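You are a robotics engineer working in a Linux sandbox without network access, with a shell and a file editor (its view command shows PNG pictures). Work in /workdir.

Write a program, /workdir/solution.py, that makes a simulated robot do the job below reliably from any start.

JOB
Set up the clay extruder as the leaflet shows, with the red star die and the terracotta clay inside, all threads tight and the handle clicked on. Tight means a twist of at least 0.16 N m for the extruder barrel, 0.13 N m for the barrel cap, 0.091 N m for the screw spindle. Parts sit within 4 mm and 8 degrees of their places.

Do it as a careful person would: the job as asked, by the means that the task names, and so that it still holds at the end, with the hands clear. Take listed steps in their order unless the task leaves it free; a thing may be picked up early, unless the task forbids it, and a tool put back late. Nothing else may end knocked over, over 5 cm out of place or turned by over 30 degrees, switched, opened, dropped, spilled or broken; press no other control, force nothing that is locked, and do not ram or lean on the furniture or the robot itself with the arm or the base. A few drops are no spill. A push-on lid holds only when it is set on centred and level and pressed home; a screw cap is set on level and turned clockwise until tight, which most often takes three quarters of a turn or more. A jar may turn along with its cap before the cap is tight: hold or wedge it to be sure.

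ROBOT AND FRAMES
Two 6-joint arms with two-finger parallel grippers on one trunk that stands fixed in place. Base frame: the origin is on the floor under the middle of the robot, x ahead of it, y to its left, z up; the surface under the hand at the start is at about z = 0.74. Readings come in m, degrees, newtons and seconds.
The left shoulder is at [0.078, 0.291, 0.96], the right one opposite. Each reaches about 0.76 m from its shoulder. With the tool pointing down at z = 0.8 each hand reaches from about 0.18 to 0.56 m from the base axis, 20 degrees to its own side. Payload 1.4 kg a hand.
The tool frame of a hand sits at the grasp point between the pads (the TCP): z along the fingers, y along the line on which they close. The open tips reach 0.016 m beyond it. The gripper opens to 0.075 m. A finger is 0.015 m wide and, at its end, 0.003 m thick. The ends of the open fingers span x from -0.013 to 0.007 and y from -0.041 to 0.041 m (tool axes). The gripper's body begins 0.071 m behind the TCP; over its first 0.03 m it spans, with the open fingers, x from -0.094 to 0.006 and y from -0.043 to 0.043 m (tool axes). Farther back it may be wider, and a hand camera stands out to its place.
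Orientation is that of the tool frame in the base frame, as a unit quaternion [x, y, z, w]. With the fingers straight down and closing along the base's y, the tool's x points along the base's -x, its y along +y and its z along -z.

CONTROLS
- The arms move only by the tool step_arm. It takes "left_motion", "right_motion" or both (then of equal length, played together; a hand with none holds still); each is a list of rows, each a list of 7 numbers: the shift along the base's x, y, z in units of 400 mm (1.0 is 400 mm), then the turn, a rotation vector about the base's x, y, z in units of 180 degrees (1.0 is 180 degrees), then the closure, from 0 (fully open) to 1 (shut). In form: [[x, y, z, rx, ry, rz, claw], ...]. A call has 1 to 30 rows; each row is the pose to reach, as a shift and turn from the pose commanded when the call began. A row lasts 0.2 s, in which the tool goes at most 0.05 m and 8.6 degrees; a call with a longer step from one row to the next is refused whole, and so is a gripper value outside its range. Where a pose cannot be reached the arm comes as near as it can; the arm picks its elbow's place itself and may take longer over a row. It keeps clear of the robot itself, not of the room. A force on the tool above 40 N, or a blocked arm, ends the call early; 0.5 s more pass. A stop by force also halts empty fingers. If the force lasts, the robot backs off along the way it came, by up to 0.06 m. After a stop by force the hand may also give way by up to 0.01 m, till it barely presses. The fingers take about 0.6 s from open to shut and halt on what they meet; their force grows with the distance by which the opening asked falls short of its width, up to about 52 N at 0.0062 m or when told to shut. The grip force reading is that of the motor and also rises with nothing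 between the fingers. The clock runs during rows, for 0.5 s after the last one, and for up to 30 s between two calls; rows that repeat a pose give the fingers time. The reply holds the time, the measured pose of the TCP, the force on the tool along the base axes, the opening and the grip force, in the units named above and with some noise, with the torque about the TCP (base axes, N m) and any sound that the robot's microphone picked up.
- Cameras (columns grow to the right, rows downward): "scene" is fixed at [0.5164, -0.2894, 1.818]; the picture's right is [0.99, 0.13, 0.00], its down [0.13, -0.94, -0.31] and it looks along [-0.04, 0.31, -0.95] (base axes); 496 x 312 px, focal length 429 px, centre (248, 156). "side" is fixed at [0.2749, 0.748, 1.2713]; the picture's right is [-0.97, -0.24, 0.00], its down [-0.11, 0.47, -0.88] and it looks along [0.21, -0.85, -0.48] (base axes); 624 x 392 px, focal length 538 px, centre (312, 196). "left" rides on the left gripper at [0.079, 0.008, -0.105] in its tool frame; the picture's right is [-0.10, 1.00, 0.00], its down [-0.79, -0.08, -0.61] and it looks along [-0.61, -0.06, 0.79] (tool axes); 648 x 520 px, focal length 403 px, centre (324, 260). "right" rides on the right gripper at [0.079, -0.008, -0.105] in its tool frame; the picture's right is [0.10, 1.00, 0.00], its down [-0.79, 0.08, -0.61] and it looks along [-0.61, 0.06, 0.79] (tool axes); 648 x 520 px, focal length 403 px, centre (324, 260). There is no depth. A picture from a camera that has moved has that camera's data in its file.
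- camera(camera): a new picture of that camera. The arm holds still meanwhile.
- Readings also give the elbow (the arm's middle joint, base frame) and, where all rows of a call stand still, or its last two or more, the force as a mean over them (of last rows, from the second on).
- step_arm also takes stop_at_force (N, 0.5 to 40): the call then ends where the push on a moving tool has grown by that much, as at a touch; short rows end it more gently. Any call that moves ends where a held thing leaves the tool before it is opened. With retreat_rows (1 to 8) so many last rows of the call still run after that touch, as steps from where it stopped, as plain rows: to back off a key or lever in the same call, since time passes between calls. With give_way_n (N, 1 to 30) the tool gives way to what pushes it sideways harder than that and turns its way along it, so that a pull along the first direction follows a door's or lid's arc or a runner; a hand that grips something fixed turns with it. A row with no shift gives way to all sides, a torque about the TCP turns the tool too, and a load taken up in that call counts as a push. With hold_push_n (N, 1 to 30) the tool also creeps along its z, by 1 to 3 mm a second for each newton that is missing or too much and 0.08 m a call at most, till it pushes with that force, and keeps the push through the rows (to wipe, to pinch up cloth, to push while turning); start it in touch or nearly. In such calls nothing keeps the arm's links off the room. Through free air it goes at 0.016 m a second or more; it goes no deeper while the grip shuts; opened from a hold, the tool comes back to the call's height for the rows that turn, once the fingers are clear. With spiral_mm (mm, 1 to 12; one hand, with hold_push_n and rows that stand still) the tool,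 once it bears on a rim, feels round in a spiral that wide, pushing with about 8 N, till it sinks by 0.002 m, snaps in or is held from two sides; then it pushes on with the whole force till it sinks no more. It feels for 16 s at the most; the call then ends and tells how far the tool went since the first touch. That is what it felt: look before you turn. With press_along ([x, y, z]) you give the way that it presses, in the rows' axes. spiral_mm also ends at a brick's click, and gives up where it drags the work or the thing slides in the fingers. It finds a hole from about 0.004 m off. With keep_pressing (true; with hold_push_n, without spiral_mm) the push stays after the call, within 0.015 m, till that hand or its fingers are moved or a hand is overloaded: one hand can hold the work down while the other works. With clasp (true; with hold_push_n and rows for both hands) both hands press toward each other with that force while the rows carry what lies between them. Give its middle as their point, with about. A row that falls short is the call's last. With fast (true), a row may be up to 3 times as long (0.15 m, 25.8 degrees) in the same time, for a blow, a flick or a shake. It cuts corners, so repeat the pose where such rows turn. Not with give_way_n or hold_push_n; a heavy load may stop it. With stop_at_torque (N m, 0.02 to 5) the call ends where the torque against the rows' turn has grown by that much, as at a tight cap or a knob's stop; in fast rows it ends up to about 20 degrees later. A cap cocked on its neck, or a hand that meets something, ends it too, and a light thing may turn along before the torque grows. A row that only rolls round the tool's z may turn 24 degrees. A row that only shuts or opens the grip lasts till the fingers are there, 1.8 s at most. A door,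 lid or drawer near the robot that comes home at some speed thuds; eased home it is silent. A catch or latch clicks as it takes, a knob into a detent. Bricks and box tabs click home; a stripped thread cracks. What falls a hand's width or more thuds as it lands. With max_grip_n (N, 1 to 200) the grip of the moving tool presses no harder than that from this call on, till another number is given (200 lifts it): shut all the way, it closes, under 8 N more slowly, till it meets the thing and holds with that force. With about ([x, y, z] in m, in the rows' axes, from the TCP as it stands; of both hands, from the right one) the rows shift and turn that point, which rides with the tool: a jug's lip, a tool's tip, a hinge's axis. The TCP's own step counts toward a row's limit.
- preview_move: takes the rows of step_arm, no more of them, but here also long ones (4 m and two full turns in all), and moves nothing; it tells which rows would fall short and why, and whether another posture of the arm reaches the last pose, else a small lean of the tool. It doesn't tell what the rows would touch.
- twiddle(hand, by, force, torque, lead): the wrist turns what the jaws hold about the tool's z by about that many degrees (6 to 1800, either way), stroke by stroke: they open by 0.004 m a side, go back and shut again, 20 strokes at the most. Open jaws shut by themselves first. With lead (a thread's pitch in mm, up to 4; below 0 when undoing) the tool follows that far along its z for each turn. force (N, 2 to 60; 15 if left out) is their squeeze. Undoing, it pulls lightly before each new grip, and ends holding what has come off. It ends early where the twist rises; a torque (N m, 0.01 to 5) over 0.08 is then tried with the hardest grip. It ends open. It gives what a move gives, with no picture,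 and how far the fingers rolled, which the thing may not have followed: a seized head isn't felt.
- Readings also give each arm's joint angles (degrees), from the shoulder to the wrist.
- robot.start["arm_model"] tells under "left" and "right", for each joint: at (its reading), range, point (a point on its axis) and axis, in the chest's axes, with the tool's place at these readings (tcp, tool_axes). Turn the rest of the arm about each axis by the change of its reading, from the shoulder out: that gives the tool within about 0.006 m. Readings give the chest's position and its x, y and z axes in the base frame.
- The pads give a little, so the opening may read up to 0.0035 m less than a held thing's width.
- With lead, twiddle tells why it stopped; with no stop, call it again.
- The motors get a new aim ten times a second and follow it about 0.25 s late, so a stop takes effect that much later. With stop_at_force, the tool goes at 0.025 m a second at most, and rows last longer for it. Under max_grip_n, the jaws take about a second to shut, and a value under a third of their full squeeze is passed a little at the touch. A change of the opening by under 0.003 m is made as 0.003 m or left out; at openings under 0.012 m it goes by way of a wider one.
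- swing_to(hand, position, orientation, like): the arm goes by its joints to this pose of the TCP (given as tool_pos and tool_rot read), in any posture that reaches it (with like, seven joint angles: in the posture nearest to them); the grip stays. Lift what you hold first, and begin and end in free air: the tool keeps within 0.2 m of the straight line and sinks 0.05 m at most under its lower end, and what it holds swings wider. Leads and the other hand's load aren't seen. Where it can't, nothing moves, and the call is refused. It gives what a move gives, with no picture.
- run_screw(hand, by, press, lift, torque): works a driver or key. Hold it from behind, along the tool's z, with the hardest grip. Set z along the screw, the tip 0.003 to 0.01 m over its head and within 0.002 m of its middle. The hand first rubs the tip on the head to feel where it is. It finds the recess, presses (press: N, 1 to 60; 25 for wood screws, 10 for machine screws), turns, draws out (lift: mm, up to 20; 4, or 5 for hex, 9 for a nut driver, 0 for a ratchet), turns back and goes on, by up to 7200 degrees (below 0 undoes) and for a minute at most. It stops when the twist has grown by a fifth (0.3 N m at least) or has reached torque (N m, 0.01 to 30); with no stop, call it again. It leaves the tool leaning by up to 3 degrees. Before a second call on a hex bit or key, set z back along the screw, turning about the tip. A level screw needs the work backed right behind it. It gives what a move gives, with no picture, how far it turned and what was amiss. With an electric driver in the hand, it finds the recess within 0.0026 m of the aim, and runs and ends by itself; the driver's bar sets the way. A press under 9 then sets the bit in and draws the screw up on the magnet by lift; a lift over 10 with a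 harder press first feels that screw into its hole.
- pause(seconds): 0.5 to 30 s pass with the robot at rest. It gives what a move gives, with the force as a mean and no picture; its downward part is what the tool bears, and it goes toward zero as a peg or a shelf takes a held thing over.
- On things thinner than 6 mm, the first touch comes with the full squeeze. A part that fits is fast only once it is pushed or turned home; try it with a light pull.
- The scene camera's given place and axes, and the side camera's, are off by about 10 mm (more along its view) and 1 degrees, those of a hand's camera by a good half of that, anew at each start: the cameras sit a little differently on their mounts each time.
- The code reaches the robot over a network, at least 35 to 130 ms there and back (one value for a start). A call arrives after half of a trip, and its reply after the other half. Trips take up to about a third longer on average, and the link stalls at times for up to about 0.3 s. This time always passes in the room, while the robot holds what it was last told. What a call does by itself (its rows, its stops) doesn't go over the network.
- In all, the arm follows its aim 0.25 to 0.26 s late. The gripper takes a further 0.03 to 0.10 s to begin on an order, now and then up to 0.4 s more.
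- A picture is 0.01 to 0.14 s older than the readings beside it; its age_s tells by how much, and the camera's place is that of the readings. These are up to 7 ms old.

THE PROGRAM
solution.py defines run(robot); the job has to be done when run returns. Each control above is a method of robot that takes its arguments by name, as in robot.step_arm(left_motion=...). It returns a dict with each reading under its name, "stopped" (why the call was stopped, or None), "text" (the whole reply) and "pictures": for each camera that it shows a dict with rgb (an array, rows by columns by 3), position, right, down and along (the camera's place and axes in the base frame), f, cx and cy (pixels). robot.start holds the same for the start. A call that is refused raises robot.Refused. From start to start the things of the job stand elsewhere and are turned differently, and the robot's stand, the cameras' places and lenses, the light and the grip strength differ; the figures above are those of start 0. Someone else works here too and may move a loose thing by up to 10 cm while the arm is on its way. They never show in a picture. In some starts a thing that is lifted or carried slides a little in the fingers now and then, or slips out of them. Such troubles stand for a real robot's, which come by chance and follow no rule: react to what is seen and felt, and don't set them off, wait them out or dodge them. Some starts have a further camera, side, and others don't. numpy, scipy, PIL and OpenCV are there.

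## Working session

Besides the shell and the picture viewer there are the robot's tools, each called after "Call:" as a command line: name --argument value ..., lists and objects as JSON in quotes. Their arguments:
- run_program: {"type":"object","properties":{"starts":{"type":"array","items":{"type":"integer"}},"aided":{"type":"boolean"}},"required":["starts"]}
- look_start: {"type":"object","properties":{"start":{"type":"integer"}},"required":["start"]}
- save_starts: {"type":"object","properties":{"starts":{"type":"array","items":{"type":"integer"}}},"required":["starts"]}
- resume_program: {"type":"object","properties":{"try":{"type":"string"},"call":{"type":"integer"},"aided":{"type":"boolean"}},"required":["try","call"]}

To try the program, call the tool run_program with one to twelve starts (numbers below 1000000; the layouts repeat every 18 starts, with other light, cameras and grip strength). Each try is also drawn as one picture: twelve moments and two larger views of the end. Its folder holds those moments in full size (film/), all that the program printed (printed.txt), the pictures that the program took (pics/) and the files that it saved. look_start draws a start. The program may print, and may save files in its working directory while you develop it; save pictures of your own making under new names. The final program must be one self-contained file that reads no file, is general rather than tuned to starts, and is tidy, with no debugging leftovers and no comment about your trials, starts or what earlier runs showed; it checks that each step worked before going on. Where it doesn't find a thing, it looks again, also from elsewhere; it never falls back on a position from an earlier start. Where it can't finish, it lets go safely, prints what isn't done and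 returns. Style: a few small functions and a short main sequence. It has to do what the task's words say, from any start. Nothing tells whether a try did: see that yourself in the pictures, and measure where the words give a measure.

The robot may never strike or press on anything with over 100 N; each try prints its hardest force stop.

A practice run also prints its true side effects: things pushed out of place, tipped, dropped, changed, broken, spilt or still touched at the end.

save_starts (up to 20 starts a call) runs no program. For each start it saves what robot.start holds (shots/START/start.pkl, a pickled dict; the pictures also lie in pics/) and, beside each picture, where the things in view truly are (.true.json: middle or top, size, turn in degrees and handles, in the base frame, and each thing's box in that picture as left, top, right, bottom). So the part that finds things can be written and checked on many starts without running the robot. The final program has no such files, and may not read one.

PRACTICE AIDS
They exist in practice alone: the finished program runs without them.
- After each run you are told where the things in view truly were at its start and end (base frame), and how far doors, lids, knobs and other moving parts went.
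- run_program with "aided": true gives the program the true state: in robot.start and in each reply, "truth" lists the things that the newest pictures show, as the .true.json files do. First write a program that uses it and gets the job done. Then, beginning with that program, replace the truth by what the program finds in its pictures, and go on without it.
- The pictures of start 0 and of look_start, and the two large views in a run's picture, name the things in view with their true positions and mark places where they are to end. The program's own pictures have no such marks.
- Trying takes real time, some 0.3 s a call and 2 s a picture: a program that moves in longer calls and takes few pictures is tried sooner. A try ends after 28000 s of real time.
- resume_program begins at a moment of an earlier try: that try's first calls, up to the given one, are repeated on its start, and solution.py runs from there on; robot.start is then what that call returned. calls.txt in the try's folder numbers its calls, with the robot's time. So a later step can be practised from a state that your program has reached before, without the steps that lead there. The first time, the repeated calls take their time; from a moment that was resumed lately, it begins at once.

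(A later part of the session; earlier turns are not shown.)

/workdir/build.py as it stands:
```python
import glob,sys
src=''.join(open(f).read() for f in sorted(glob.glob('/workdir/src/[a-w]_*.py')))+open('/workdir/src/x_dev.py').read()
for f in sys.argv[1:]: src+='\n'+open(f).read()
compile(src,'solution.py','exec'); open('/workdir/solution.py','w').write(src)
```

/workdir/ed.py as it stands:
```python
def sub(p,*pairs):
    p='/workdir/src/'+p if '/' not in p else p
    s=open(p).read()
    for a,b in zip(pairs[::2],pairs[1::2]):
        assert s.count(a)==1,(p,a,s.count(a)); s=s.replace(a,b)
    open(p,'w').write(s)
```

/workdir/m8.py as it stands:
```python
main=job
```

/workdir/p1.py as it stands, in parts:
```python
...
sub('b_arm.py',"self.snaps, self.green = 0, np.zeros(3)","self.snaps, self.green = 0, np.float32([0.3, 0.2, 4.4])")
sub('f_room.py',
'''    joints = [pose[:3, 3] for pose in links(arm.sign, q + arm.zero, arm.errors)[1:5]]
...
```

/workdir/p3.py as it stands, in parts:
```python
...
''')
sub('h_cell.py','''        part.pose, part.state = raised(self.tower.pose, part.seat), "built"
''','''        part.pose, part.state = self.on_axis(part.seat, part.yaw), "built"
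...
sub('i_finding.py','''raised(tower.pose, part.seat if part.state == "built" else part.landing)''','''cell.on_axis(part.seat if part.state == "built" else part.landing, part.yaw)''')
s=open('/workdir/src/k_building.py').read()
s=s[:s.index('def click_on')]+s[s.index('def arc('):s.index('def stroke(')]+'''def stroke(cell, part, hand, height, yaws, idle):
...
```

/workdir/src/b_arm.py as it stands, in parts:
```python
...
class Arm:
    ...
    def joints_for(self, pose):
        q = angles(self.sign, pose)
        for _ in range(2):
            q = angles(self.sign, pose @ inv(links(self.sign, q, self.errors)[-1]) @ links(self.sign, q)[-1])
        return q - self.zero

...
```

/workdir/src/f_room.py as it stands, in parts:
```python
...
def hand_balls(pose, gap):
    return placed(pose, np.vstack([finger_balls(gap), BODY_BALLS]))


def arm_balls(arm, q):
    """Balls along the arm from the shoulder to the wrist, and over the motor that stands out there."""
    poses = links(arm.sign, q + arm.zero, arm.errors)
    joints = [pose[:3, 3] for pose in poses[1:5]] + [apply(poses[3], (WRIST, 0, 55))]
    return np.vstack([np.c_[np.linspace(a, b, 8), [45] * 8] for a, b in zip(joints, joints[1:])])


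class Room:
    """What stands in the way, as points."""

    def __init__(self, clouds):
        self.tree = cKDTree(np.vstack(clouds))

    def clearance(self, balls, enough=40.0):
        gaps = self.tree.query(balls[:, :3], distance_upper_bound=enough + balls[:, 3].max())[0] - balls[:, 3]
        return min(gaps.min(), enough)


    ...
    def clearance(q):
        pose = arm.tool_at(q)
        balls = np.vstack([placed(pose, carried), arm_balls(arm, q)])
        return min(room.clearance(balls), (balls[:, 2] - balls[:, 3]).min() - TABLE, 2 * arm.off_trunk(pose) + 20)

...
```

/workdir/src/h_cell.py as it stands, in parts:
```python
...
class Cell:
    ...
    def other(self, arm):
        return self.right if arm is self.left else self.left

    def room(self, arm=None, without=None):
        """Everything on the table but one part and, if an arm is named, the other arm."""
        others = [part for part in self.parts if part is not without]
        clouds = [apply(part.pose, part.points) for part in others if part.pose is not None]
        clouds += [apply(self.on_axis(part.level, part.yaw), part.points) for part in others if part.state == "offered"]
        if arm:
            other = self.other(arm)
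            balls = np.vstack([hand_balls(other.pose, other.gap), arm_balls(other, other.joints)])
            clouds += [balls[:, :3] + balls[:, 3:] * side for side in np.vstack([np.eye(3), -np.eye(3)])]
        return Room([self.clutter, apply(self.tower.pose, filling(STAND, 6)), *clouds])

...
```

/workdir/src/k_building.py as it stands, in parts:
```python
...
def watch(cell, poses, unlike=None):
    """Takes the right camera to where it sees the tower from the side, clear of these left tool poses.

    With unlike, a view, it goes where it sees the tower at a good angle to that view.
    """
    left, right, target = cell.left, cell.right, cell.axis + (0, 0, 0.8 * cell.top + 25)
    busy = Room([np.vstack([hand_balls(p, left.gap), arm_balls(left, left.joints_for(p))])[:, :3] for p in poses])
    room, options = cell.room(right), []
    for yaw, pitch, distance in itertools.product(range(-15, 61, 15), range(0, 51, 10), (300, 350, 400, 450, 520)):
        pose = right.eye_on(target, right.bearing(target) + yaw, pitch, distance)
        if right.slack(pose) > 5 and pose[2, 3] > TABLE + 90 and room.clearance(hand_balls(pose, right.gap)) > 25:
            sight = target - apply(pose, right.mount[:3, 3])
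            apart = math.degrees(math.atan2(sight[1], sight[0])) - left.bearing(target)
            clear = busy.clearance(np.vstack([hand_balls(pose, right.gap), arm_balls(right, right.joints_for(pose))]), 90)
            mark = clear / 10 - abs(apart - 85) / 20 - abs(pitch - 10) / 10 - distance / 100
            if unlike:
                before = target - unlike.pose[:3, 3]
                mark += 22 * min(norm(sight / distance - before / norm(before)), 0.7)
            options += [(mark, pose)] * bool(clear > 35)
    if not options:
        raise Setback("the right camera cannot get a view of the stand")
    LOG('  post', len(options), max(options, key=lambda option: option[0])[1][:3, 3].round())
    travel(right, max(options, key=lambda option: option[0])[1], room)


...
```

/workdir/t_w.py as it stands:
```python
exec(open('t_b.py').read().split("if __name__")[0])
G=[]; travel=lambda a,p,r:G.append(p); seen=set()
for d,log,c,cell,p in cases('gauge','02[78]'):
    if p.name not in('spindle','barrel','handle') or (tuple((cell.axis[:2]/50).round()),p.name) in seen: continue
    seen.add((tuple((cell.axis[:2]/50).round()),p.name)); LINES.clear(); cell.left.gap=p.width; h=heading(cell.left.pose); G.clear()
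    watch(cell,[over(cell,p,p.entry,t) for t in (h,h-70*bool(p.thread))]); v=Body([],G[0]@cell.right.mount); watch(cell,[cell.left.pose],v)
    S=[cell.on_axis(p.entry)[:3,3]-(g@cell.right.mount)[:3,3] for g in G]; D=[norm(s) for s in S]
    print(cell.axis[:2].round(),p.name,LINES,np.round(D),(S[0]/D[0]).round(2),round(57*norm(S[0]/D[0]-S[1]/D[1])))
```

```bash
cd /workdir; python3 - <<'E'
from ed import sub
sub('f_room.py','''class Room:''','''def whole_arm(arm, pose):
    return np.vstack([hand_balls(pose, arm.gap), arm_balls(arm, arm.joints_for(pose))])


def skin(balls):
    """Points on the surface of the balls."""
    return np.vstack([balls[:, :3] + balls[:, 3:] * side for side in np.vstack([np.eye(3), -np.eye(3)])])


class Room:''')
sub('h_cell.py','''            other = self.other(arm)
            balls = np.vstack([hand_balls(other.pose, other.gap), arm_balls(other, other.joints)])
            clouds += [balls[:, :3] + balls[:, 3:] * side for side in np.vstack([np.eye(3), -np.eye(3)])]
''','''            clouds.append(skin(whole_arm(self.other(arm), self.other(arm).pose)))
''')
sub('k_building.py','''    busy = Room([np.vstack([hand_balls(p, left.gap), arm_balls(left, left.joints_for(p))])[:, :3] for p in poses])
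''','''    busy = Room([skin(whole_arm(left, pose)) for pose in poses])
''','''busy.clearance(np.vstack([hand_balls(pose, right.gap), arm_balls(right, right.joints_for(pose))]), 90)''','busy.clearance(whole_arm(right, pose), 85)',
'bool(clear > 35)','bool(clear > 22)','abs(pitch - 10) / 10','abs(pitch - 10) / 8')
E
OMP_NUM_THREADS=1 python3 t_w.py
```

```text
[510.  39.] barrel ['[0]   post 44 [ 375. -153. 1035.]', '[0]   post 45 [ 490. -157.  913.]'] [461. 356.] [ 0.45  0.64 -0.62] 31
[510.  38.] spindle ['[0]   post 32 [ 375. -154. 1108.]', '[0]   post 32 [ 490. -158.  987.]'] [445. 348.] [ 0.47  0.66 -0.58] 33
[512.  39.] handle ['[0]   post 33 [ 408. -106. 1069.]', '[0]   post 33 [ 496. -109. 1022.]'] [341. 295.] [ 0.53  0.75 -0.4 ] 30
[553.  38.] barrel ['[0]   post 44 [ 400. -160. 1049.]', '[0]   post 44 [ 529. -128.  908.]'] [461. 306.] [ 0.48  0.62 -0.62] 31
[554.  39.] spindle ['[0]   post 32 [ 460. -182. 1052.]', '[0]   post 32 [ 323.  -56. 1120.]'] [397. 445.] [ 0.35  0.83 -0.42] 39
[554.  39.] handle ['[0]   post 31 [ 495.  -99. 1058.]', '[0]   post 31 [ 331.  -51. 1102.]'] [292. 391.] [ 0.36  0.85 -0.38] 40
[514. 251.] barrel ['[0]   post 31 [ 421.   32. 1036.]', '[0]   post 31 [477.   6. 928.]'] [461. 406.] [ 0.29  0.73 -0.61] 23
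[509. 251.] spindle ['[0]   post 21 [ 472.  -17. 1062.]', '[0]   post 21 [ 293.   88. 1062.]'] [447. 447.] [ 0.11  0.9  -0.42] 40
[508. 253.] handle ['[0]   post 27 [ 485.  103. 1023.]', '[0]   post 27 [ 293.   89. 1113.]'] [295. 441.] [ 0.11  0.97 -0.21] 43
[507. 155.] barrel ['[0]   post 41 [ 399.  -66. 1039.]', '[0]   post 41 [516.  -5. 900.]'] [461. 306.] [ 0.35  0.71 -0.62] 31
[507. 157.] spindle ['[0]   post 30 [ 417.  -29. 1082.]', '[0]   post 30 [516.  -4. 972.]'] [395. 298.] [ 0.36  0.73 -0.58] 33
[507. 157.] handle ['[0]   post 31 [ 423.  -14. 1072.]', '[0]   post 31 [ 333.   42. 1037.]'] [341. 345.] [ 0.41  0.82 -0.39] 30
[463. 292.] barrel ['[0]   post 26 [ 373.   12. 1086.]', '[0]   post 27 [447.  42. 936.]'] [531. 406.] [ 0.22  0.75 -0.62] 23
[462. 293.] spindle ['[0]   post 20 [ 377.   34. 1072.]', '[0]   post 20 [ 274.  127. 1008.]'] [447. 398.] [ 0.26  0.86 -0.43] 29
[459. 298.] handle ['[0]   post 22 [ 447.   95. 1044.]', '[0]   post 22 [ 272.  131. 1058.]'] [345. 395.] [ 0.03  0.97 -0.23] 42
[520.  87.] barrel ['[0]   post 47 [ 389. -115. 1042.]', '[0]   post 48 [ 506. -117.  919.]'] [461. 356.] [ 0.41  0.67 -0.62] 31
[558. 107.] barrel ['[0]   post 48 [ 421.  -97. 1044.]', '[0]   post 48 [ 541. -102.  918.]'] [461. 356.] [ 0.43  0.65 -0.62] 31
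[560. 106.] spindle ['[0]   post 37 [ 423.  -97. 1114.]', '[0]   post 38 [ 543. -102.  989.]'] [445. 348.] [ 0.45  0.68 -0.58] 33
[560. 110.] handle ['[0]   post 35 [ 498.  -69. 1076.]', '[0]   post 35 [ 350.    7. 1098.]'] [341. 391.] [ 0.29  0.87 -0.4 ] 40
```

```bash
cd /workdir; python3 build.py e5.py m8.py; export OMP_NUM_THREADS=1; timeout 400 python3 sim.py 0 2>&1 | tail -3
```

```text
The extruder is set up.
layout 0 calls 418 pics 132 sim 978 real 141 [('die', 0, 0, 62), ('bar', 0, 0, 57), ('cla', 0, 0, 75), ('pis', 0, 0, 125), ('cap', 0, 0, 142), ('spi', 0, 0, 148), ('han', 0, 0, 216)]
```

Call:
run_program --starts '[126,127,128,129,130,131,132,133,134,139,142,136]' --aided true

```text
start 126: the program ran to its end; ended at 1512 s after 815 calls; force stops 0; side effects: none; picture: runs/030_start126/film.png
truly, at the start (base frame, m): star die middle [0.417, 0.231, 0.746], turned 12.0 degrees; terracotta clay roll middle [0.62, 0.171, 0.765], turned -174.0 degrees; brass piston middle [0.517, -0.14, 0.751], turned -46.0 degrees; extruder barrel middle [0.594, 0.253, 0.759], turned -176.0 degrees; barrel cap middle [0.617, -0.208, 0.751], turned -57.0 degrees; screw spindle middle [0.43, -0.179, 0.753], turned -119.0 degrees; tee handle middle [0.375, 0.129, 0.752], turned 101.0 degrees; square die middle [0.475, 0.23, 0.746], turned -70.0 degrees; strap die middle [0.475, 0.29, 0.746], turned -70.0 degrees; extruder stand middle [0.512, 0.05, 0.773], turned -90.0 degrees; stamper channel middle [0.48, -0.541, 0.762], turned -86.0 degrees; letter e block middle [0.555, -0.51, 0.754], turned -90.0 degrees; letter a block middle [0.555, -0.57, 0.754], turned 86.0 degrees; spindle block middle [0.55, -0.075, 0.755], turned -90.0 degrees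; stamper cradle middle [0.495, -0.75, 0.755], turned -90.0 degrees
truly, at the end (base frame, m): star die middle [0.51, 0.05, 0.808], turned -10.0 degrees; terracotta clay roll middle [0.511, 0.051, 0.84], turned 153.0 degrees; brass piston middle [0.51, 0.05, 0.876], turned -54.0 degrees; extruder barrel middle [0.51, 0.05, 0.845], turned -162.0 degrees; barrel cap middle [0.411, -0.062, 0.751], turned 56.0 degrees; screw spindle middle [0.43, -0.179, 0.753], turned -119.0 degrees; tee handle middle [0.375, 0.129, 0.752], turned 101.0 degrees; strap die middle [0.475, 0.29, 0.746], turned -70.0 degrees; stamper channel middle [0.48, -0.541, 0.762], turned -86.0 degrees; square die middle [0.475, 0.23, 0.746], turned -70.0 degrees; letter e block middle [0.555, -0.51, 0.754], turned -90.0 degrees; letter a block middle [0.555, -0.57, 0.754], turned 86.0 degrees
Setback: stopped in row 6 (left hand): the held thing left the tool; the commanded pose is now the measured one
Setback: the cap does not go in
Setback: the left arm fell short
Setback: the cap does not go in
Setback: the cap does not go in
Setback: the cap does not go in
Setback: the cap does not go in
Setback: the cap does not go in
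Not built in: cap, spindle, handle

start 127: the program ran to its end; ended at 1360 s after 666 calls; force stops 0; side effects: none; picture: runs/030_start127/film.png
truly, at the start (base frame, m): star die middle [0.502, -0.171, 0.746], turned -18.0 degrees; terracotta clay roll middle [0.679, 0.133, 0.765], turned 135.0 degrees; brass piston middle [0.582, 0.215, 0.751], turned 153.0 degrees; extruder barrel middle [0.481, 0.344, 0.759], turned 159.0 degrees; barrel cap middle [0.516, -0.096, 0.751], turned 166.0 degrees; screw spindle middle [0.68, -0.121, 0.753], turned -149.0 degrees; tee handle middle [0.45, 0.037, 0.752], turned 65.0 degrees; stamper channel middle [0.53, -0.541, 0.762], turned -86.0 degrees; strap die middle [0.525, 0.29, 0.746], turned -70.0 degrees; letter e block middle [0.605, -0.51, 0.754], turned -90.0 degrees; letter a block middle [0.605, -0.57, 0.754], turned 86.0 degrees; square die middle [0.525, 0.23, 0.746], turned -70.0 degrees
truly, at the end (base frame, m): star die middle [0.56, 0.05, 0.808], turned 8.0 degrees; terracotta clay roll middle [0.562, 0.05, 0.84], turned 128.0 degrees; brass piston middle [0.561, 0.049, 0.876], turned 133.0 degrees; extruder barrel middle [0.561, 0.049, 0.844], turned -165.0 degrees; barrel cap middle [0.561, 0.049, 0.893], turned -146.0 degrees; screw spindle middle [0.561, 0.049, 0.928], turned -157.0 degrees; tee handle middle [0.561, 0.049, 0.968], turned -27.0 degrees; strap die middle [0.525, 0.29, 0.746], turned -70.0 degrees; stamper channel middle [0.53, -0.541, 0.762], turned -86.0 degrees; square die middle [0.525, 0.23, 0.746], turned -70.0 degrees; letter e block middle [0.605, -0.51, 0.754], turned -90.0 degrees; letter a block middle [0.605, -0.57, 0.754], turned 86.0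 degrees
Setback: stopped in row 6 (right hand): the held thing left the tool; the commanded pose is now the measured one
Setback: stopped in row 6 (left hand): the held thing left the tool; the commanded pose is now the measured one
The extruder is set up.

start 128: the program ran to its end; ended at 1202 s after 591 calls; force stops 0; side effects: none; picture: runs/030_start128/film.png
truly, at the start (base frame, m): star die middle [0.484, 0.381, 0.746], turned 152.0 degrees; terracotta clay roll middle [0.382, 0.273, 0.765], turned -44.0 degrees; brass piston middle [0.721, 0.172, 0.751], turned -42.0 degrees; extruder barrel middle [0.629, 0.367, 0.759], turned 42.0 degrees; barrel cap middle [0.679, -0.062, 0.751], turned -166.0 degrees; screw spindle middle [0.447, 0.151, 0.753], turned 173.0 degrees; tee handle middle [0.447, 0.038, 0.752], turned -56.0 degrees; stamper channel middle [0.48, -0.341, 0.762], turned -86.0 degrees; stamper cradle middle [0.495, -0.55, 0.755], turned -90.0 degrees; letter a block middle [0.555, -0.37, 0.754], turned 86.0 degrees; letter e block middle [0.555, -0.31, 0.754], turned -90.0 degrees; strap die middle [0.475, 0.49, 0.746], turned -70.0 degrees; square die middle [0.475, 0.43, 0.746], turned -70.0 degrees
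truly, at the end (base frame, m): star die middle [0.51, 0.25, 0.808], turned 144.0 degrees; terracotta clay roll middle [0.51, 0.25, 0.84], turned -38.0 degrees; brass piston middle [0.51, 0.25, 0.876], turned -30.0 degrees; extruder barrel middle [0.51, 0.25, 0.844], turned -139.0 degrees; barrel cap middle [0.51, 0.25, 0.893], turned -82.0 degrees; screw spindle middle [0.51, 0.25, 0.928], turned -152.0 degrees; tee handle middle [0.51, 0.25, 0.968], turned -5.0 degrees; stamper channel middle [0.48, -0.341, 0.762], turned -86.0 degrees; square die middle [0.475, 0.43, 0.746], turned -70.0 degrees; strap die middle [0.475, 0.49, 0.746], turned -70.0 degrees; stamper cradle middle [0.495, -0.55, 0.755], turned -90.0 degrees; extruder stand middle [0.513, 0.25, 0.773], turned -90.0 degrees; letter a block middle [0.555, -0.37, 0.754], turned 86.0 degrees; letter e block middle [0.555, -0.31, 0.754], turned -90.0 degrees
Setback: the die is not where it was
The extruder is set up.

start 129: the program ran to its end; ended at 764 s after 398 calls; force stops 0; side effects: none; picture: runs/030_start129/film.png
truly, at the start (base frame, m): star die middle [0.448, 0.016, 0.746], turned -137.0 degrees; terracotta clay roll middle [0.639, 0.371, 0.765], turned 42.0 degrees; brass piston middle [0.668, -0.069, 0.751], turned -170.0 degrees; extruder barrel middle [0.366, 0.218, 0.759], turned 157.0 degrees; barrel cap middle [0.593, -0.054, 0.751], turned 162.0 degrees; screw spindle middle [0.544, 0.302, 0.753], turned 62.0 degrees; tee handle middle [0.395, -0.067, 0.752], turned -132.0 degrees; extruder stand middle [0.512, 0.15, 0.773], turned -90.0 degrees; square die middle [0.475, 0.33, 0.746], turned -70.0 degrees; strap die middle [0.475, 0.39, 0.746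], turned -70.0 degrees; spindle block middle [0.55, 0.025, 0.755], turned -90.0 degrees; stamper channel middle [0.48, -0.441, 0.762], turned -86.0 degrees; letter e block middle [0.555, -0.41, 0.754], turned -90.0 degrees
truly, at the end (base frame, m): star die middle [0.51, 0.15, 0.808], turned -113.0 degrees; terracotta clay roll middle [0.509, 0.149, 0.84], turned 9.0 degrees; brass piston middle [0.716, -0.018, 0.751], turned -168.0 degrees; extruder barrel middle [0.51, 0.15, 0.845], turned -169.0 degrees; barrel cap middle [0.593, -0.054, 0.751], turned 162.0 degrees; screw spindle middle [0.544, 0.302, 0.753], turned 62.0 degrees; tee handle middle [0.395, -0.067, 0.752], turned -132.0 degrees; stamper channel middle [0.48, -0.441, 0.762], turned -86.0 degrees; strap die middle [0.475, 0.39, 0.746], turned -70.0 degrees; square die middle [0.475, 0.33, 0.746], turned -70.0 degrees; letter e block middle [0.555, -0.41, 0.754], turned -90.0 degrees; letter a block middle [0.555, -0.47, 0.754], turned 86.0 degrees; stamper cradle middle [0.495, -0.65, 0.755], turned -90.0 degrees; extruder stand middle [0.512, 0.15, 0.773], turned -90.0 degrees
Setback: the piston is not where it was
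Setback: there is no way to take the piston
Setback: there is no way to take the piston
Setback: there is no way to take the piston
Setback: there is no way to take the piston
Setback: there is no way to take the piston
Setback: there is no way to take the piston
Setback: there is no way to take the piston
Not built in: piston, cap, spindle, handle

start 130: the program ran to its end; ended at 1244 s after 598 calls; force stops 0; side effects: ex block was pushed out of place; picture: runs/030_start130/film.png
truly, at the start (base frame, m): star die middle [0.4, 0.062, 0.746], turned -131.0 degrees; terracotta clay roll middle [0.634, 0.176, 0.765], turned 84.0 degrees; brass piston middle [0.469, 0.174, 0.751], turned 15.0 degrees; extruder barrel middle [0.555, 0.219, 0.759], turned 63.0 degrees; barrel cap middle [0.373, -0.211, 0.751], turned 73.0 degrees; screw spindle middle [0.609, -0.045, 0.753], turned -29.0 degrees; tee handle middle [0.497, -0.151, 0.752], turned -179.0 degrees; spindle block middle [0.55, -0.075, 0.755], turned -90.0 degrees; extruder stand middle [0.512, 0.05, 0.773], turned -90.0 degrees; strap die middle [0.475, 0.29, 0.746], turned -70.0 degrees; square die middle [0.475, 0.23, 0.746], turned -70.0 degrees
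truly, at the end (base frame, m): star die middle [0.511, 0.05, 0.808], turned -120.0 degrees; terracotta clay roll middle [0.511, 0.048, 0.84], turned 52.0 degrees; brass piston middle [0.511, 0.05, 0.876], turned 2.0 degrees; extruder barrel middle [0.511, 0.05, 0.844], turned 176.0 degrees; barrel cap middle [0.511, 0.05, 0.893], turned 139.0 degrees; screw spindle middle [0.511, 0.05, 0.928], turned 79.0 degrees; tee handle middle [0.511, 0.05, 0.968], turned 152.0 degrees; stamper channel middle [0.48, -0.541, 0.762], turned -86.0 degrees; strap die middle [0.475, 0.29, 0.746], turned -70.0 degrees; square die middle [0.475, 0.23, 0.746], turned -70.0 degrees; letter e block middle [0.555, -0.51, 0.754], turned -90.0 degrees; letter a block middle [0.555, -0.57, 0.754], turned 86.0 degrees; spindle block middle [0.496, -0.096, 0.755], turned -77.0 degrees
Setback: the cap is not where it was
The extruder is set up.

start 131: the program ran to its end; ended at 1153 s after 537 calls; force stops 0; side effects: none; picture: runs/030_start131/film.png
truly, at the start (base frame, m): star die middle [0.582, 0.206, 0.746], turned -100.0 degrees; terracotta clay roll middle [0.345, 0.219, 0.765], turned -43.0 degrees; brass piston middle [0.4, 0.113, 0.751], turned -89.0 degrees; extruder barrel middle [0.414, 0.429, 0.759], turned 157.0 degrees; barrel cap middle [0.373, -0.005, 0.751], turned 1.0 degrees; screw spindle middle [0.337, 0.098, 0.753], turned 85.0 degrees; tee handle middle [0.635, -0.003, 0.752], turned -29.0 degrees; extruder stand middle [0.462, 0.3, 0.773], turned -90.0 degrees; spindle block middle [0.5, 0.175, 0.755], turned -90.0 degrees; square die middle [0.425, 0.48, 0.746], turned -70.0 degrees; stamper channel middle [0.43, -0.291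, 0.762], turned -86.0 degrees; letter e block middle [0.505, -0.26, 0.754], turned -90.0 degrees; strap die middle [0.425, 0.54, 0.746], turned -70.0 degrees; letter a block middle [0.505, -0.32, 0.754], turned 86.0 degrees
truly, at the end (base frame, m): star die middle [0.461, 0.3, 0.808], turned -90.0 degrees; terracotta clay roll middle [0.462, 0.3, 0.84], turned -13.0 degrees; brass piston middle [0.461, 0.3, 0.876], turned -63.0 degrees; extruder barrel middle [0.461, 0.3, 0.844], turned -130.0 degrees; barrel cap middle [0.461, 0.3, 0.893], turned 86.0 degrees; screw spindle middle [0.461, 0.3, 0.928], turned -147.0 degrees; tee handle middle [0.461, 0.3, 0.968], turned 0.0 degrees; stamper channel middle [0.43, -0.291, 0.762], turned -86.0 degrees; square die middle [0.425, 0.48, 0.746], turned -70.0 degrees; stamper cradle middle [0.445, -0.5, 0.755], turned -90.0 degrees; extruder stand middle [0.463, 0.3, 0.773], turned -90.0 degrees; strap die middle [0.425, 0.54, 0.746], turned -70.0 degrees; letter a block middle [0.505, -0.32, 0.754], turned 86.0 degrees; letter e block middle [0.505, -0.26, 0.754], turned -90.0 degrees; spindle block middle [0.5, 0.175, 0.755], turned -90.0 degrees
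The extruder is set up.

start 132: the program ran to its end; ended at 1258 s after 592 calls; force stops 0; side effects: none; picture: runs/030_start132/film.png
truly, at the start (base frame, m): star die middle [0.412, 0.103, 0.746], turned 171.0 degrees; terracotta clay roll middle [0.619, -0.051, 0.765], turned 127.0 degrees; brass piston middle [0.664, 0.012, 0.751], turned 144.0 degrees; extruder barrel middle [0.476, 0.205, 0.759], turned -35.0 degrees; barrel cap middle [0.345, 0.164, 0.751], turned 82.0 degrees; screw spindle middle [0.569, 0.246, 0.753], turned 72.0 degrees; tee handle middle [0.44, -0.108, 0.752], turned -50.0 degrees; square die middle [0.475, 0.28, 0.746], turned -70.0 degrees; extruder stand middle [0.512, 0.1, 0.773], turned -90.0 degrees; stamper channel middle [0.48, -0.491, 0.762], turned -86.0 degrees; strap die middle [0.475, 0.34, 0.746], turned -70.0 degrees; letter e block middle [0.555, -0.46, 0.754], turned -90.0 degrees; spindle block middle [0.55, -0.025, 0.755], turned -90.0 degrees; letter a block middle [0.555, -0.52, 0.754], turned 86.0 degrees; stamper cradle middle [0.495, -0.7, 0.755], turned -90.0 degrees
truly, at the end (base frame, m): star die middle [0.511, 0.1, 0.808], turned 175.0 degrees; terracotta clay roll middle [0.512, 0.101, 0.84], turned 128.0 degrees; brass piston middle [0.511, 0.1, 0.876], turned 129.0 degrees; extruder barrel middle [0.511, 0.1, 0.844], turned -164.0 degrees; barrel cap middle [0.511, 0.1, 0.893], turned 123.0 degrees; screw spindle middle [0.511, 0.1, 0.928], turned -174.0 degrees; tee handle middle [0.511, 0.1, 0.968], turned -24.0 degrees; stamper channel middle [0.48, -0.491, 0.762], turned -86.0 degrees; strap die middle [0.475, 0.34, 0.746], turned -70.0 degrees; square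 die middle [0.475, 0.28, 0.746], turned -70.0 degrees; letter e block middle [0.555, -0.46, 0.754], turned -90.0 degrees; letter a block middle [0.555, -0.52, 0.754], turned 86.0 degrees; stamper cradle middle [0.495, -0.7, 0.755], turned -90.0 degrees; extruder stand middle [0.513, 0.1, 0.773], turned -90.0 degrees
Setback: the left arm fell short
The extruder is set up.

start 133: the program ran to its end; ended at 1277 s after 639 calls; force stops 0; side effects: none; picture: runs/030_start133/film.png
truly, at the start (base frame, m): star die middle [0.506, 0.229, 0.746], turned 148.0 degrees; terracotta clay roll middle [0.693, 0.074, 0.765], turned 82.0 degrees; brass piston middle [0.418, -0.065, 0.751], turned -179.0 degrees; extruder barrel middle [0.307, 0.204, 0.759], turned 22.0 degrees; barrel cap middle [0.491, -0.119, 0.751], turned 16.0 degrees; screw spindle middle [0.681, 0.159, 0.753], turned -31.0 degrees; tee handle middle [0.658, -0.081, 0.752], turned 18.0 degrees; strap die middle [0.475, 0.34, 0.746], turned -70.0 degrees; spindle block middle [0.55, -0.025, 0.755], turned -90.0 degrees; square die middle [0.475, 0.28, 0.746], turned -70.0 degrees; extruder stand middle [0.512, 0.1, 0.773], turned -90.0 degrees
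truly, at the end (base frame, m): star die middle [0.51, 0.1, 0.808], turned 120.0 degrees; terracotta clay roll middle [0.511, 0.1, 0.84], turned 110.0 degrees; brass piston middle [0.511, 0.1, 0.876], turned -153.0 degrees; extruder barrel middle [0.51, 0.1, 0.845], turned -165.0 degrees; barrel cap middle [0.51, 0.1, 0.893], turned 60.0 degrees; screw spindle middle [0.51, 0.1, 0.928], turned -129.0 degrees; tee handle middle [0.51, 0.1, 0.968], turned 157.0 degrees; stamper channel middle [0.48, -0.491, 0.762], turned -86.0 degrees; strap die middle [0.475, 0.34, 0.746], turned -70.0 degrees; square die middle [0.475, 0.28, 0.746], turned -70.0 degrees; letter e block middle [0.555, -0.46, 0.754], turned -90.0 degrees; letter a block middle [0.555, -0.52, 0.754], turned 86.0 degrees; stamper cradle middle [0.495, -0.7, 0.755], turned -90.0 degrees
Setback: the die is not where it was
Setback: there is no way to take the barrel
Setback: there is no way to take the barrel
The extruder is set up.

start 134: the program ran to its end; ended at 1286 s after 614 calls; force stops 0; side effects: none; picture: runs/030_start134/film.png
truly, at the start (base frame, m): star die middle [0.629, 0.277, 0.746], turned -128.0 degrees; terracotta clay roll middle [0.346, 0.474, 0.765], turned 73.0 degrees; brass piston middle [0.476, 0.454, 0.751], turned -164.0 degrees; extruder barrel middle [0.286, 0.316, 0.759], turned -114.0 degrees; barrel cap middle [0.448, 0.073, 0.751], turned 119.0 degrees; screw spindle middle [0.588, 0.167, 0.753], turned -178.0 degrees; tee handle middle [0.615, 0.101, 0.752], turned 150.0 degrees; stamper channel middle [0.43, -0.291, 0.762], turned -86.0 degrees; stamper cradle middle [0.445, -0.5, 0.755], turned -90.0 degrees; letter a block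 middle [0.505, -0.32, 0.754], turned 86.0 degrees; letter e block middle [0.505, -0.26, 0.754], turned -90.0 degrees; extruder stand middle [0.462, 0.3, 0.773], turned -90.0 degrees; square die middle [0.425, 0.48, 0.746], turned -70.0 degrees; strap die middle [0.425, 0.54, 0.746], turned -70.0 degrees; spindle block middle [0.5, 0.175, 0.755], turned -90.0 degrees
truly, at the end (base frame, m): star die middle [0.46, 0.3, 0.808], turned -145.0 degrees; terracotta clay roll middle [0.46, 0.299, 0.84], turned 29.0 degrees; brass piston middle [0.461, 0.3, 0.876], turned 174.0 degrees; extruder barrel middle [0.46, 0.3, 0.844], turned -131.0 degrees; barrel cap middle [0.46, 0.3, 0.893], turned -177.0 degrees; screw spindle middle [0.46, 0.3, 0.928], turned 31.0 degrees; tee handle middle [0.46, 0.3, 0.968], turned -179.0 degrees; stamper channel middle [0.43, -0.291, 0.762], turned -86.0 degrees; square die middle [0.425, 0.48, 0.746], turned -70.0 degrees; stamper cradle middle [0.445, -0.5, 0.755], turned -90.0 degrees; extruder stand middle [0.463, 0.3, 0.773], turned -90.0 degrees; strap die middle [0.425, 0.54, 0.746], turned -70.0 degrees; letter a block middle [0.505, -0.32, 0.754], turned 86.0 degrees; letter e block middle [0.505, -0.26, 0.754], turned -90.0 degrees; spindle block middle [0.5, 0.175, 0.755], turned -90.0 degrees
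Setback: the fingers missed the barrel
Setback: the spindle is not where it was
The extruder is set up.

start 139: the program ran to its end; ended at 1253 s after 611 calls; force stops 0; side effects: none; picture: runs/030_start139/film.png
truly, at the start (base frame, m): star die middle [0.365, 0.055, 0.746], turned -6.0 degrees; terracotta clay roll middle [0.602, 0.138, 0.765], turned 121.0 degrees; brass piston middle [0.44, 0.257, 0.751], turned 122.0 degrees; extruder barrel middle [0.368, 0.225, 0.759], turned 77.0 degrees; barrel cap middle [0.606, -0.095, 0.751], turned 174.0 degrees; screw spindle middle [0.488, -0.052, 0.753], turned -87.0 degrees; tee handle middle [0.701, 0.127, 0.752], turned -66.0 degrees; stamper channel middle [0.48, -0.441, 0.762], turned -86.0 degrees; extruder stand middle [0.512, 0.15, 0.773], turned -90.0 degrees; square die middle [0.475, 0.33, 0.746], turned -70.0 degrees; letter e block middle [0.555, -0.41, 0.754], turned -90.0 degrees; letter a block middle [0.555, -0.47, 0.754], turned 86.0 degrees; strap die middle [0.475, 0.39, 0.746], turned -70.0 degrees; stamper cradle middle [0.495, -0.65, 0.755], turned -90.0 degrees; spindle block middle [0.55, 0.025, 0.755], turned -90.0 degrees
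truly, at the end (base frame, m): star die middle [0.511, 0.149, 0.808], turned 17.0 degrees; terracotta clay roll middle [0.51, 0.15, 0.84], turned 169.0 degrees; brass piston middle [0.511, 0.15, 0.876], turned 110.0 degrees; extruder barrel middle [0.511, 0.15, 0.844], turned -166.0 degrees; barrel cap middle [0.511, 0.15, 0.893], turned -108.0 degrees; screw spindle middle [0.511, 0.15, 0.928], turned -127.0 degrees; tee handle middle [0.511, 0.15, 0.968], turned -20.0 degrees; stamper channel middle [0.48, -0.441, 0.762], turned -86.0 degrees; strap die middle [0.475, 0.39, 0.746], turned -70.0 degrees; square die middle [0.475, 0.33, 0.746], turned -70.0 degrees; letter e block middle [0.555, -0.41, 0.754], turned -90.0 degrees; letter a block middle [0.555, -0.47, 0.754], turned 86.0 degrees; stamper cradle middle [0.495, -0.65, 0.755], turned -90.0 degrees; extruder stand middle [0.513, 0.15, 0.773], turned -90.0 degrees
Setback: the cap is not where it was
The extruder is set up.

start 142: the program ran to its end; ended at 1303 s after 613 calls; force stops 0; side effects: none; picture: runs/030_start142/film.png
truly, at the start (base frame, m): star die middle [0.347, 0.157, 0.746], turned -37.0 degrees; terracotta clay roll middle [0.548, 0.186, 0.765], turned -104.0 degrees; brass piston middle [0.62, -0.165, 0.751], turned 90.0 degrees; extruder barrel middle [0.46, 0.372, 0.759], turned 37.0 degrees; barrel cap middle [0.686, -0.133, 0.751], turned 162.0 degrees; screw spindle middle [0.359, -0.002, 0.753], turned -130.0 degrees; tee handle middle [0.293, -0.118, 0.752], turned 33.0 degrees; strap die middle [0.475, 0.29, 0.746], turned -70.0 degrees; spindle block middle [0.55, -0.075, 0.755], turned -90.0 degrees; square die middle [0.475, 0.23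, 0.746], turned -70.0 degrees; extruder stand middle [0.512, 0.05, 0.773], turned -90.0 degrees; stamper channel middle [0.48, -0.541, 0.762], turned -86.0 degrees; letter e block middle [0.555, -0.51, 0.754], turned -90.0 degrees
truly, at the end (base frame, m): star die middle [0.51, 0.05, 0.808], turned -31.0 degrees; terracotta clay roll middle [0.509, 0.05, 0.84], turned -130.0 degrees; brass piston middle [0.51, 0.05, 0.876], turned 128.0 degrees; extruder barrel middle [0.51, 0.05, 0.844], turned -159.0 degrees; barrel cap middle [0.51, 0.05, 0.893], turned -97.0 degrees; screw spindle middle [0.51, 0.05, 0.928], turned -6.0 degrees; tee handle middle [0.51, 0.05, 0.968], turned 150.0 degrees; strap die middle [0.475, 0.29, 0.746], turned -70.0 degrees; stamper channel middle [0.48, -0.541, 0.762], turned -86.0 degrees; square die middle [0.475, 0.23, 0.746], turned -70.0 degrees; letter e block middle [0.555, -0.51, 0.754], turned -90.0 degrees; letter a block middle [0.555, -0.57, 0.754], turned 86.0 degrees
Setback: the spindle is not where it was
The extruder is set up.

start 136: the program ran to its end; ended at 1156 s after 577 calls; force stops 0; side effects: none; picture: runs/030_start136/film.png
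truly, at the start (base frame, m): star die middle [0.484, 0.04, 0.746], turned -62.0 degrees; terracotta clay roll middle [0.658, 0.133, 0.765], turned -138.0 degrees; brass piston middle [0.288, 0.004, 0.751], turned 136.0 degrees; extruder barrel middle [0.6, 0.449, 0.759], turned 24.0 degrees; barrel cap middle [0.654, -0.004, 0.751], turned -69.0 degrees; screw spindle middle [0.333, 0.104, 0.753], turned 77.0 degrees; tee handle middle [0.403, -0.116, 0.752], turned 160.0 degrees; strap die middle [0.475, 0.39, 0.746], turned -70.0 degrees; square die middle [0.475, 0.33, 0.746], turned -70.0 degrees; spindle block middle [0.55, 0.025, 0.755], turned -90.0 degrees; extruder stand middle [0.512, 0.15, 0.773], turned -90.0 degrees
truly, at the end (base frame, m): star die middle [0.509, 0.15, 0.808], turned -51.0 degrees; terracotta clay roll middle [0.511, 0.15, 0.84], turned -102.0 degrees; brass piston middle [0.511, 0.149, 0.876], turned -179.0 degrees; extruder barrel middle [0.51, 0.15, 0.844], turned -155.0 degrees; barrel cap middle [0.51, 0.15, 0.893], turned -12.0 degrees; screw spindle middle [0.51, 0.15, 0.928], turned -159.0 degrees; tee handle middle [0.51, 0.15, 0.968], turned 163.0 degrees; stamper channel middle [0.48, -0.441, 0.762], turned -86.0 degrees; strap die middle [0.475, 0.39, 0.746], turned -70.0 degrees; square die middle [0.475, 0.33, 0.746], turned -70.0 degrees; letter e block middle [0.555, -0.41, 0.754], turned -90.0 degrees; letter a block middle [0.555, -0.47, 0.754], turned 86.0 degrees; stamper cradle middle [0.495, -0.65, 0.755], turned -90.0 degrees; extruder stand middle [0.513, 0.15, 0.773], turned -90.0 degrees
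The extruder is set up.
```

```bash
cd /workdir; cat lg.sh; n=$(grep -n "PICK cap" runs/030_start126/lines.txt | head -1 | cut -d: -f1); sed -n "$n,\$p" runs/030_start126/lines.txt | grep -v "missed\|settle \[\|confirm\|post\|find \(spindle\|handle\)\|stand \[(" | head -70 | cut -c1-180
```

```text
#!/bin/bash
# lg.sh run [from-call] : log without the joint chatter
d=$(ls -d /workdir/runs/$1* | tail -1)
awk -v n=${2:-0} '{k=$1; gsub(/[\[\]]/,"",k); if (k ~ /^[0-9]+$/) c=k+0; if (c>=n) print}' $d/lines.txt | grep -v -E "${3:- missed |clutter|stand view}" | sed -E 's/np\.float64//g; s/  +/ /g; s/\[ /[/g' | cut -c1-${W:-230}
[269] PICK cap right 1.0 30 Hold(x=0, z=12, width=38.8, twist=0) 56 t 537.6
[272]    TRUTH cap [ 617. -208.  751.] -57.0 0 model [ 615.7 -218.   749.3]
[272]   pregrasp [-1.2  1.7 -1.1 -0.  -0.   1.9]
[280]   miss [ 1.   0.2 -1.  -0.6 -0.4 -0.1]
[281]   gap 37.4
[283]   fit cap [0.58, 0.67, 0.55, 0.63, 0.61, 0.64, 0.58, 0.61] [-2.  -0.1  1.9 -0.3  2.4 -0. ]
[283]    TRUTH cap [ 613. -207.  774.] -59.0 1 model [ 611.9 -218.4  792.9]
[285]   fit cap [0.6, 0.58, 0.17, 0.57, 0.63, 0.63, 0.44, 0.62] [ 0.1 -0.3  0.1 -0.5  1.1 -0. ]
[288]   laid [18.8 13.1 17.8  3.1 -4.9  0.1] [-3.6, -0.7, 16.1]
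[291]    TRUTH cap [384. -57. 751.] -41.0 0 model [381.6 -63.3 750.4]
[291] PICK cap left 0.99 25 Hold(x=0, z=12, width=38.8, twist=0) 56 t 546.7
[294]    TRUTH cap [384. -57. 751.] -41.0 0 model [383.8 -65.6 750.6]
[294]   pregrasp [ 2.2 -2.3  0.3  0.  -0.   0.2]
[301]   miss [ 0.3 -0.5  1.   0.6 -0.7 -0.7]
[302]   gap 37.7
[303] left STOPPED stopped in row 6 (left hand): the held thing left the tool; the commanded pose is now the measured one []
[303] SETBACK stopped in row 6 (left hand): the held thing left the tool; the commanded pose is now the measured one
[331] find cap [(0.81, 382, -119), (0.18, 439, -174), (0.14, 358, 146)]
[331] CHECKPOINT survey331 331 t 654.2
[331] PICK cap left 0.99 25 Hold(x=0, z=12, width=38.8, twist=0) 56 t 644.4
[333]    TRUTH cap [ 384. -111.  751.] 68.0 180 model [ 383.7 -120.1  751.2]
[333]   pregrasp [ 1.4 -0.9  0.3 -0.   0.  -0.2]
[337]   miss [ 0.1  0.1 -1.4  0.1  0.1  0.4]
[338]   gap 38.0
[340]   fit cap [0.96] [-0.2 -0.2 -0.5 -0.1 -0.2  0. ]
[340]    TRUTH cap [ 384. -109.  792.] 67.0 179 model [ 381.7 -118.3  792.4]
[340] CHECKPOINT cap_held 340 t 679.5
[344]   fit tower [3.5, 3.48, 3.49, 3.09, 2.95] [-0.   3.3 -0.4]
[344] both [0.94 0.96 0.78 0.87] part [ -5.7  -6.  165.9   1.   -0.3] tower [511.9  44.  740.8]
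[344]    TRUTH cap [ -5.5  -6.  166. ] 114.0 179 stand [513.  50.] -90.0
[347]   fit tower [3.56] [-0.4 -1.2 -0.2]
[347] both [0.96 0.88 0.81 0.93] part [ -0.1   1.8 154.    0.8  -0.4] tower [511.5  42.9 740.7]
[347]    TRUTH cap [ -0.5   2.  155. ] 116.0 179 stand [513.  50.] -90.0
[349]   settled [  1.3  -0.2 157.7   0.2   0.5   6.7]
[350]   sunk [  0.6   0.8 150.3   1.1   0.1   6.7] [-9.0, 4.9, -0.7]
[351]   landed [ -0.   -1.  151.6  -0.2   0.2   5.3] [11.6, -6.9, 4.9]
[353]   fit tower [3.7] [-0.7 -1.5 -0.5]
[353] both [0.96 1.   0.8  0.96] part [  0.6   0.2 151.9  -0.5   0.2] tower [510.8  41.4 740.1]
[353]    TRUTH cap [ -0.5   0.  152. ] 116.0 179 stand [513.  50.] -90.0
[356]   fit tower [3.56, 3.56, 3.57, 3.59, 2.79] [0.6 1.7 0.1]
[356] both [0.98 0.96 0.73 0.95] part [  1.1  -0.1 165.1  -0.8   0.4] tower [511.3  43.1 740.2]
[356]    TRUTH cap [  0.5   0.  166. ] 116.0 179 stand [513.  50.] -90.0
[359]   settled [  1.2  -0.4 158.6  -0.2   0.7   6.9]
[360]   sunk [  0.1   0.  150.9   0.6   0.3   7. ] [-3.3, 1.7, 3.3]
[361]   landed [ -0.3  -2.  151.7  -0.2   0.3   5.1] [10.2, -7.2, 4.8]
[363]   fit tower [3.69] [-0.7 -2.1 -0.5]
[363] both [0.98 1.   0.8  0.95] part [  0.4   0.2 152.    0.2   0.2] tower [510.7  41.  739.7]
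[363]    TRUTH cap [ -0.5   0.  152. ] 116.0 180 stand [513.  50.] -90.0
[366]   fit cap [0.96] [-0.3  0.4 -1.   0.1 -0.7  0. ]
[366]   fit tower [3.57, 3.57, 3.57, 3.39, 3.55] [-0.   0.5 -0.2]
[366] both [0.96 0.96 0.72 0.94] part [  2.3  -0.1 163.9  -1.    0. ] tower [510.6  41.5 739.5]
[366]    TRUTH cap [  1.5   0.  164. ] 116.0 179 stand [513.  50.] -90.0
[369]   settled [  0.9   0.1 158.2   0.1   0.2   4.7]
[370]   sunk [  0.2   0.6 150.3   0.8  -0.2   4.8] [-12.8, 7.4, -1.9]
[371]   landed [ -0.2  -1.4 151.6  -0.    0.3   5.2] [9.4, -6.2, 3.5]
[373]   fit cap [0.98] [ 0.2 -0.5  0.9 -0.   0.2  0. ]
[373]   fit tower [3.71] [-0.1 -0.3  0.6]
[373] both [0.98 1.   0.79 0.95] part [  0.   -1.7 152.    0.3   0.3] tower [510.5  41.2 740.1]
[373]    TRUTH cap [ -0.5  -2.  152. ] 116.0 179 stand [513.  50.] -90.0
[376]   fit tower [3.56] [ 0.6  1.5 -0.1]
[376] both [0.94 0.93 0.79 0.94] part [  0.6  -1.5 160.7  -0.6   0.4] tower [511.1  42.7 740. ]
[376]    TRUTH cap [ -0.5  -1.  161. ] 116.0 179 stand [513.  50.] -90.0
[377]   settled [  0.9   0.  160.4  -0.5   0.    4.4]
[378]   sunk [ -0.5   0.5 150.4   0.4  -0.5   4.3] [-5.3, 2.6, 2.6]
[379]   landed [  0.3   0.4 151.7  -0.1  -0.1   4.9] [10.5, -6.3, 3.8]
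[381]   fit tower [3.71] [ 0.9  0.5 -0. ]
[381] both [1.   1.   0.81 0.91] part [ -0.4  -0.3 151.9  -0.1  -0. ] tower [512.   43.2 740. ]
[381]    TRUTH cap [ -0.5   0.  152. ] 115.0 180 stand [513.  50.] -90.0
[381] SETBACK the cap does not go in
[384] left STOPPED  []
```

```bash
cd /workdir; cat t_pic.py; grep -h "left the tool" -B8 runs/030_start127/lines.txt | grep -v "missed\|settle \[\|confirm" | cut -c1-150; grep -h "TRUTH" runs/030_start127/lines.txt | grep model | cut -c1-120 | head -30;  python3 t_pic.py 030_start126 283 294 333 340 272 285
```

```text
"""t_pic.py run call... : montage of the pictures at these calls"""
exec(open('dev.py').read())
ims=[]
for a in sys.argv[1:]:
    if not a.isdigit(): d,log=load(a); continue
    p=picture(d,log,int(a)); ims.append(cv2.resize(p["rgb"][::-1,::-1],(486,390),interpolation=cv2.INTER_AREA))
mont(ims,'o.png',3)
[404]   miss [-0.3 -0.6  1.4 -0.2 -0.1 -0.7]
[405]   gap 6.5
[407]   fit spindle [0.74, 0.75, 0.71, 0.6, 0.35, 0.67, 0.38, 0.43] [ 0.3 -0.5 -0.4 -0.3  0.5  0.4]
[407]    TRUTH spindle [ 671. -123.  771.] -38.0 92 model [ 661.3 -138.1  769.8]
[408] right STOPPED stopped in row 6 (right hand): the held thing left the tool; the commanded pose is now the measured one []
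[408] SETBACK stopped in row 6 (right hand): the held thing left the tool; the commanded pose is now the measured one
--
[463]   miss [-1.   0.5  0.3  0.5  0.4 -0.2]
[464]   gap 25.4
[465] left STOPPED stopped in row 6 (left hand): the held thing left the tool; the commanded pose is now the measured one []
[465] SETBACK stopped in row 6 (left hand): the held thing left the tool; the commanded pose is now the measured one
[60]    TRUTH die [ 502. -171.  746.] -18.0 0 model [ 493.7 -182.3  747.3]
[67]    TRUTH die [ 502. -167.  783.] -16.0 1 model [ 491.4 -178.9  784.1]
[92]    TRUTH barrel [481. 344. 759.] 159.0 95 model [477.3 336.7 758. ]
[99]    TRUTH barrel [484. 345. 806.] 147.0 95 model [480.6 336.4 803.9]
[107]    TRUTH barrel [365. 209. 759.] -174.0 95 model [358.2 200.3 759.3]
[109]    TRUTH barrel [365. 209. 759.] -174.0 95 model [356.5 201.6 759.1]
[115]    TRUTH barrel [362. 210. 804.] 177.0 94 model [353.6 202.  804.5]
[216]    TRUTH clay [679. 133. 765.] 135.0 0 model [675.9 119.9 762.2]
[225]    TRUTH clay [672. 131. 801.] 135.0 1 model [668.4 119.9 798.4]
[250]    TRUTH piston [582. 215. 751.] 153.0 0 model [577.5 205.5 748.6]
[257]    TRUTH piston [584. 217. 797.] 152.0 0 model [579.6 206.6 794.8]
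[278]    TRUTH cap [516. -96. 751.] 166.0 0 model [ 507.8 -106.3  751. ]
[286]    TRUTH cap [516. -95. 799.] 166.0 1 model [ 507.1 -104.6  799. ]
[398]    TRUTH spindle [ 680. -121.  753.] -149.0 90 model [ 669.5 -136.2  751.9]
[407]    TRUTH spindle [ 671. -123.  771.] -38.0 92 model [ 661.3 -138.1  769.8]
[438]    TRUTH spindle [ 582. -149.  754.] -62.0 90 model [ 570.7 -163.5  753.4]
[448]    TRUTH spindle [ 581. -151.  797.] -62.0 90 model [ 566.7 -166.6  797.6]
[456]    TRUTH spindle [333. -30. 754.] -30.0 90 model [323.7 -36.1 754.6]
[459]    TRUTH spindle [333. -30. 754.] -30.0 90 model [324.7 -38.2 753.8]
[495]    TRUTH spindle [328. -27. 754.] -30.0 90 model [318.3 -35.1 751.4]
[504]    TRUTH spindle [326. -24. 787.] -35.0 89 model [316.3 -32.7 788.2]
[622]    TRUTH handle [450.  37. 752.] 65.0 0 model [441.2  27.  750.3]
[631]    TRUTH handle [450.  38. 797.] 45.0 1 model [439.2  26.1 795.8]
```

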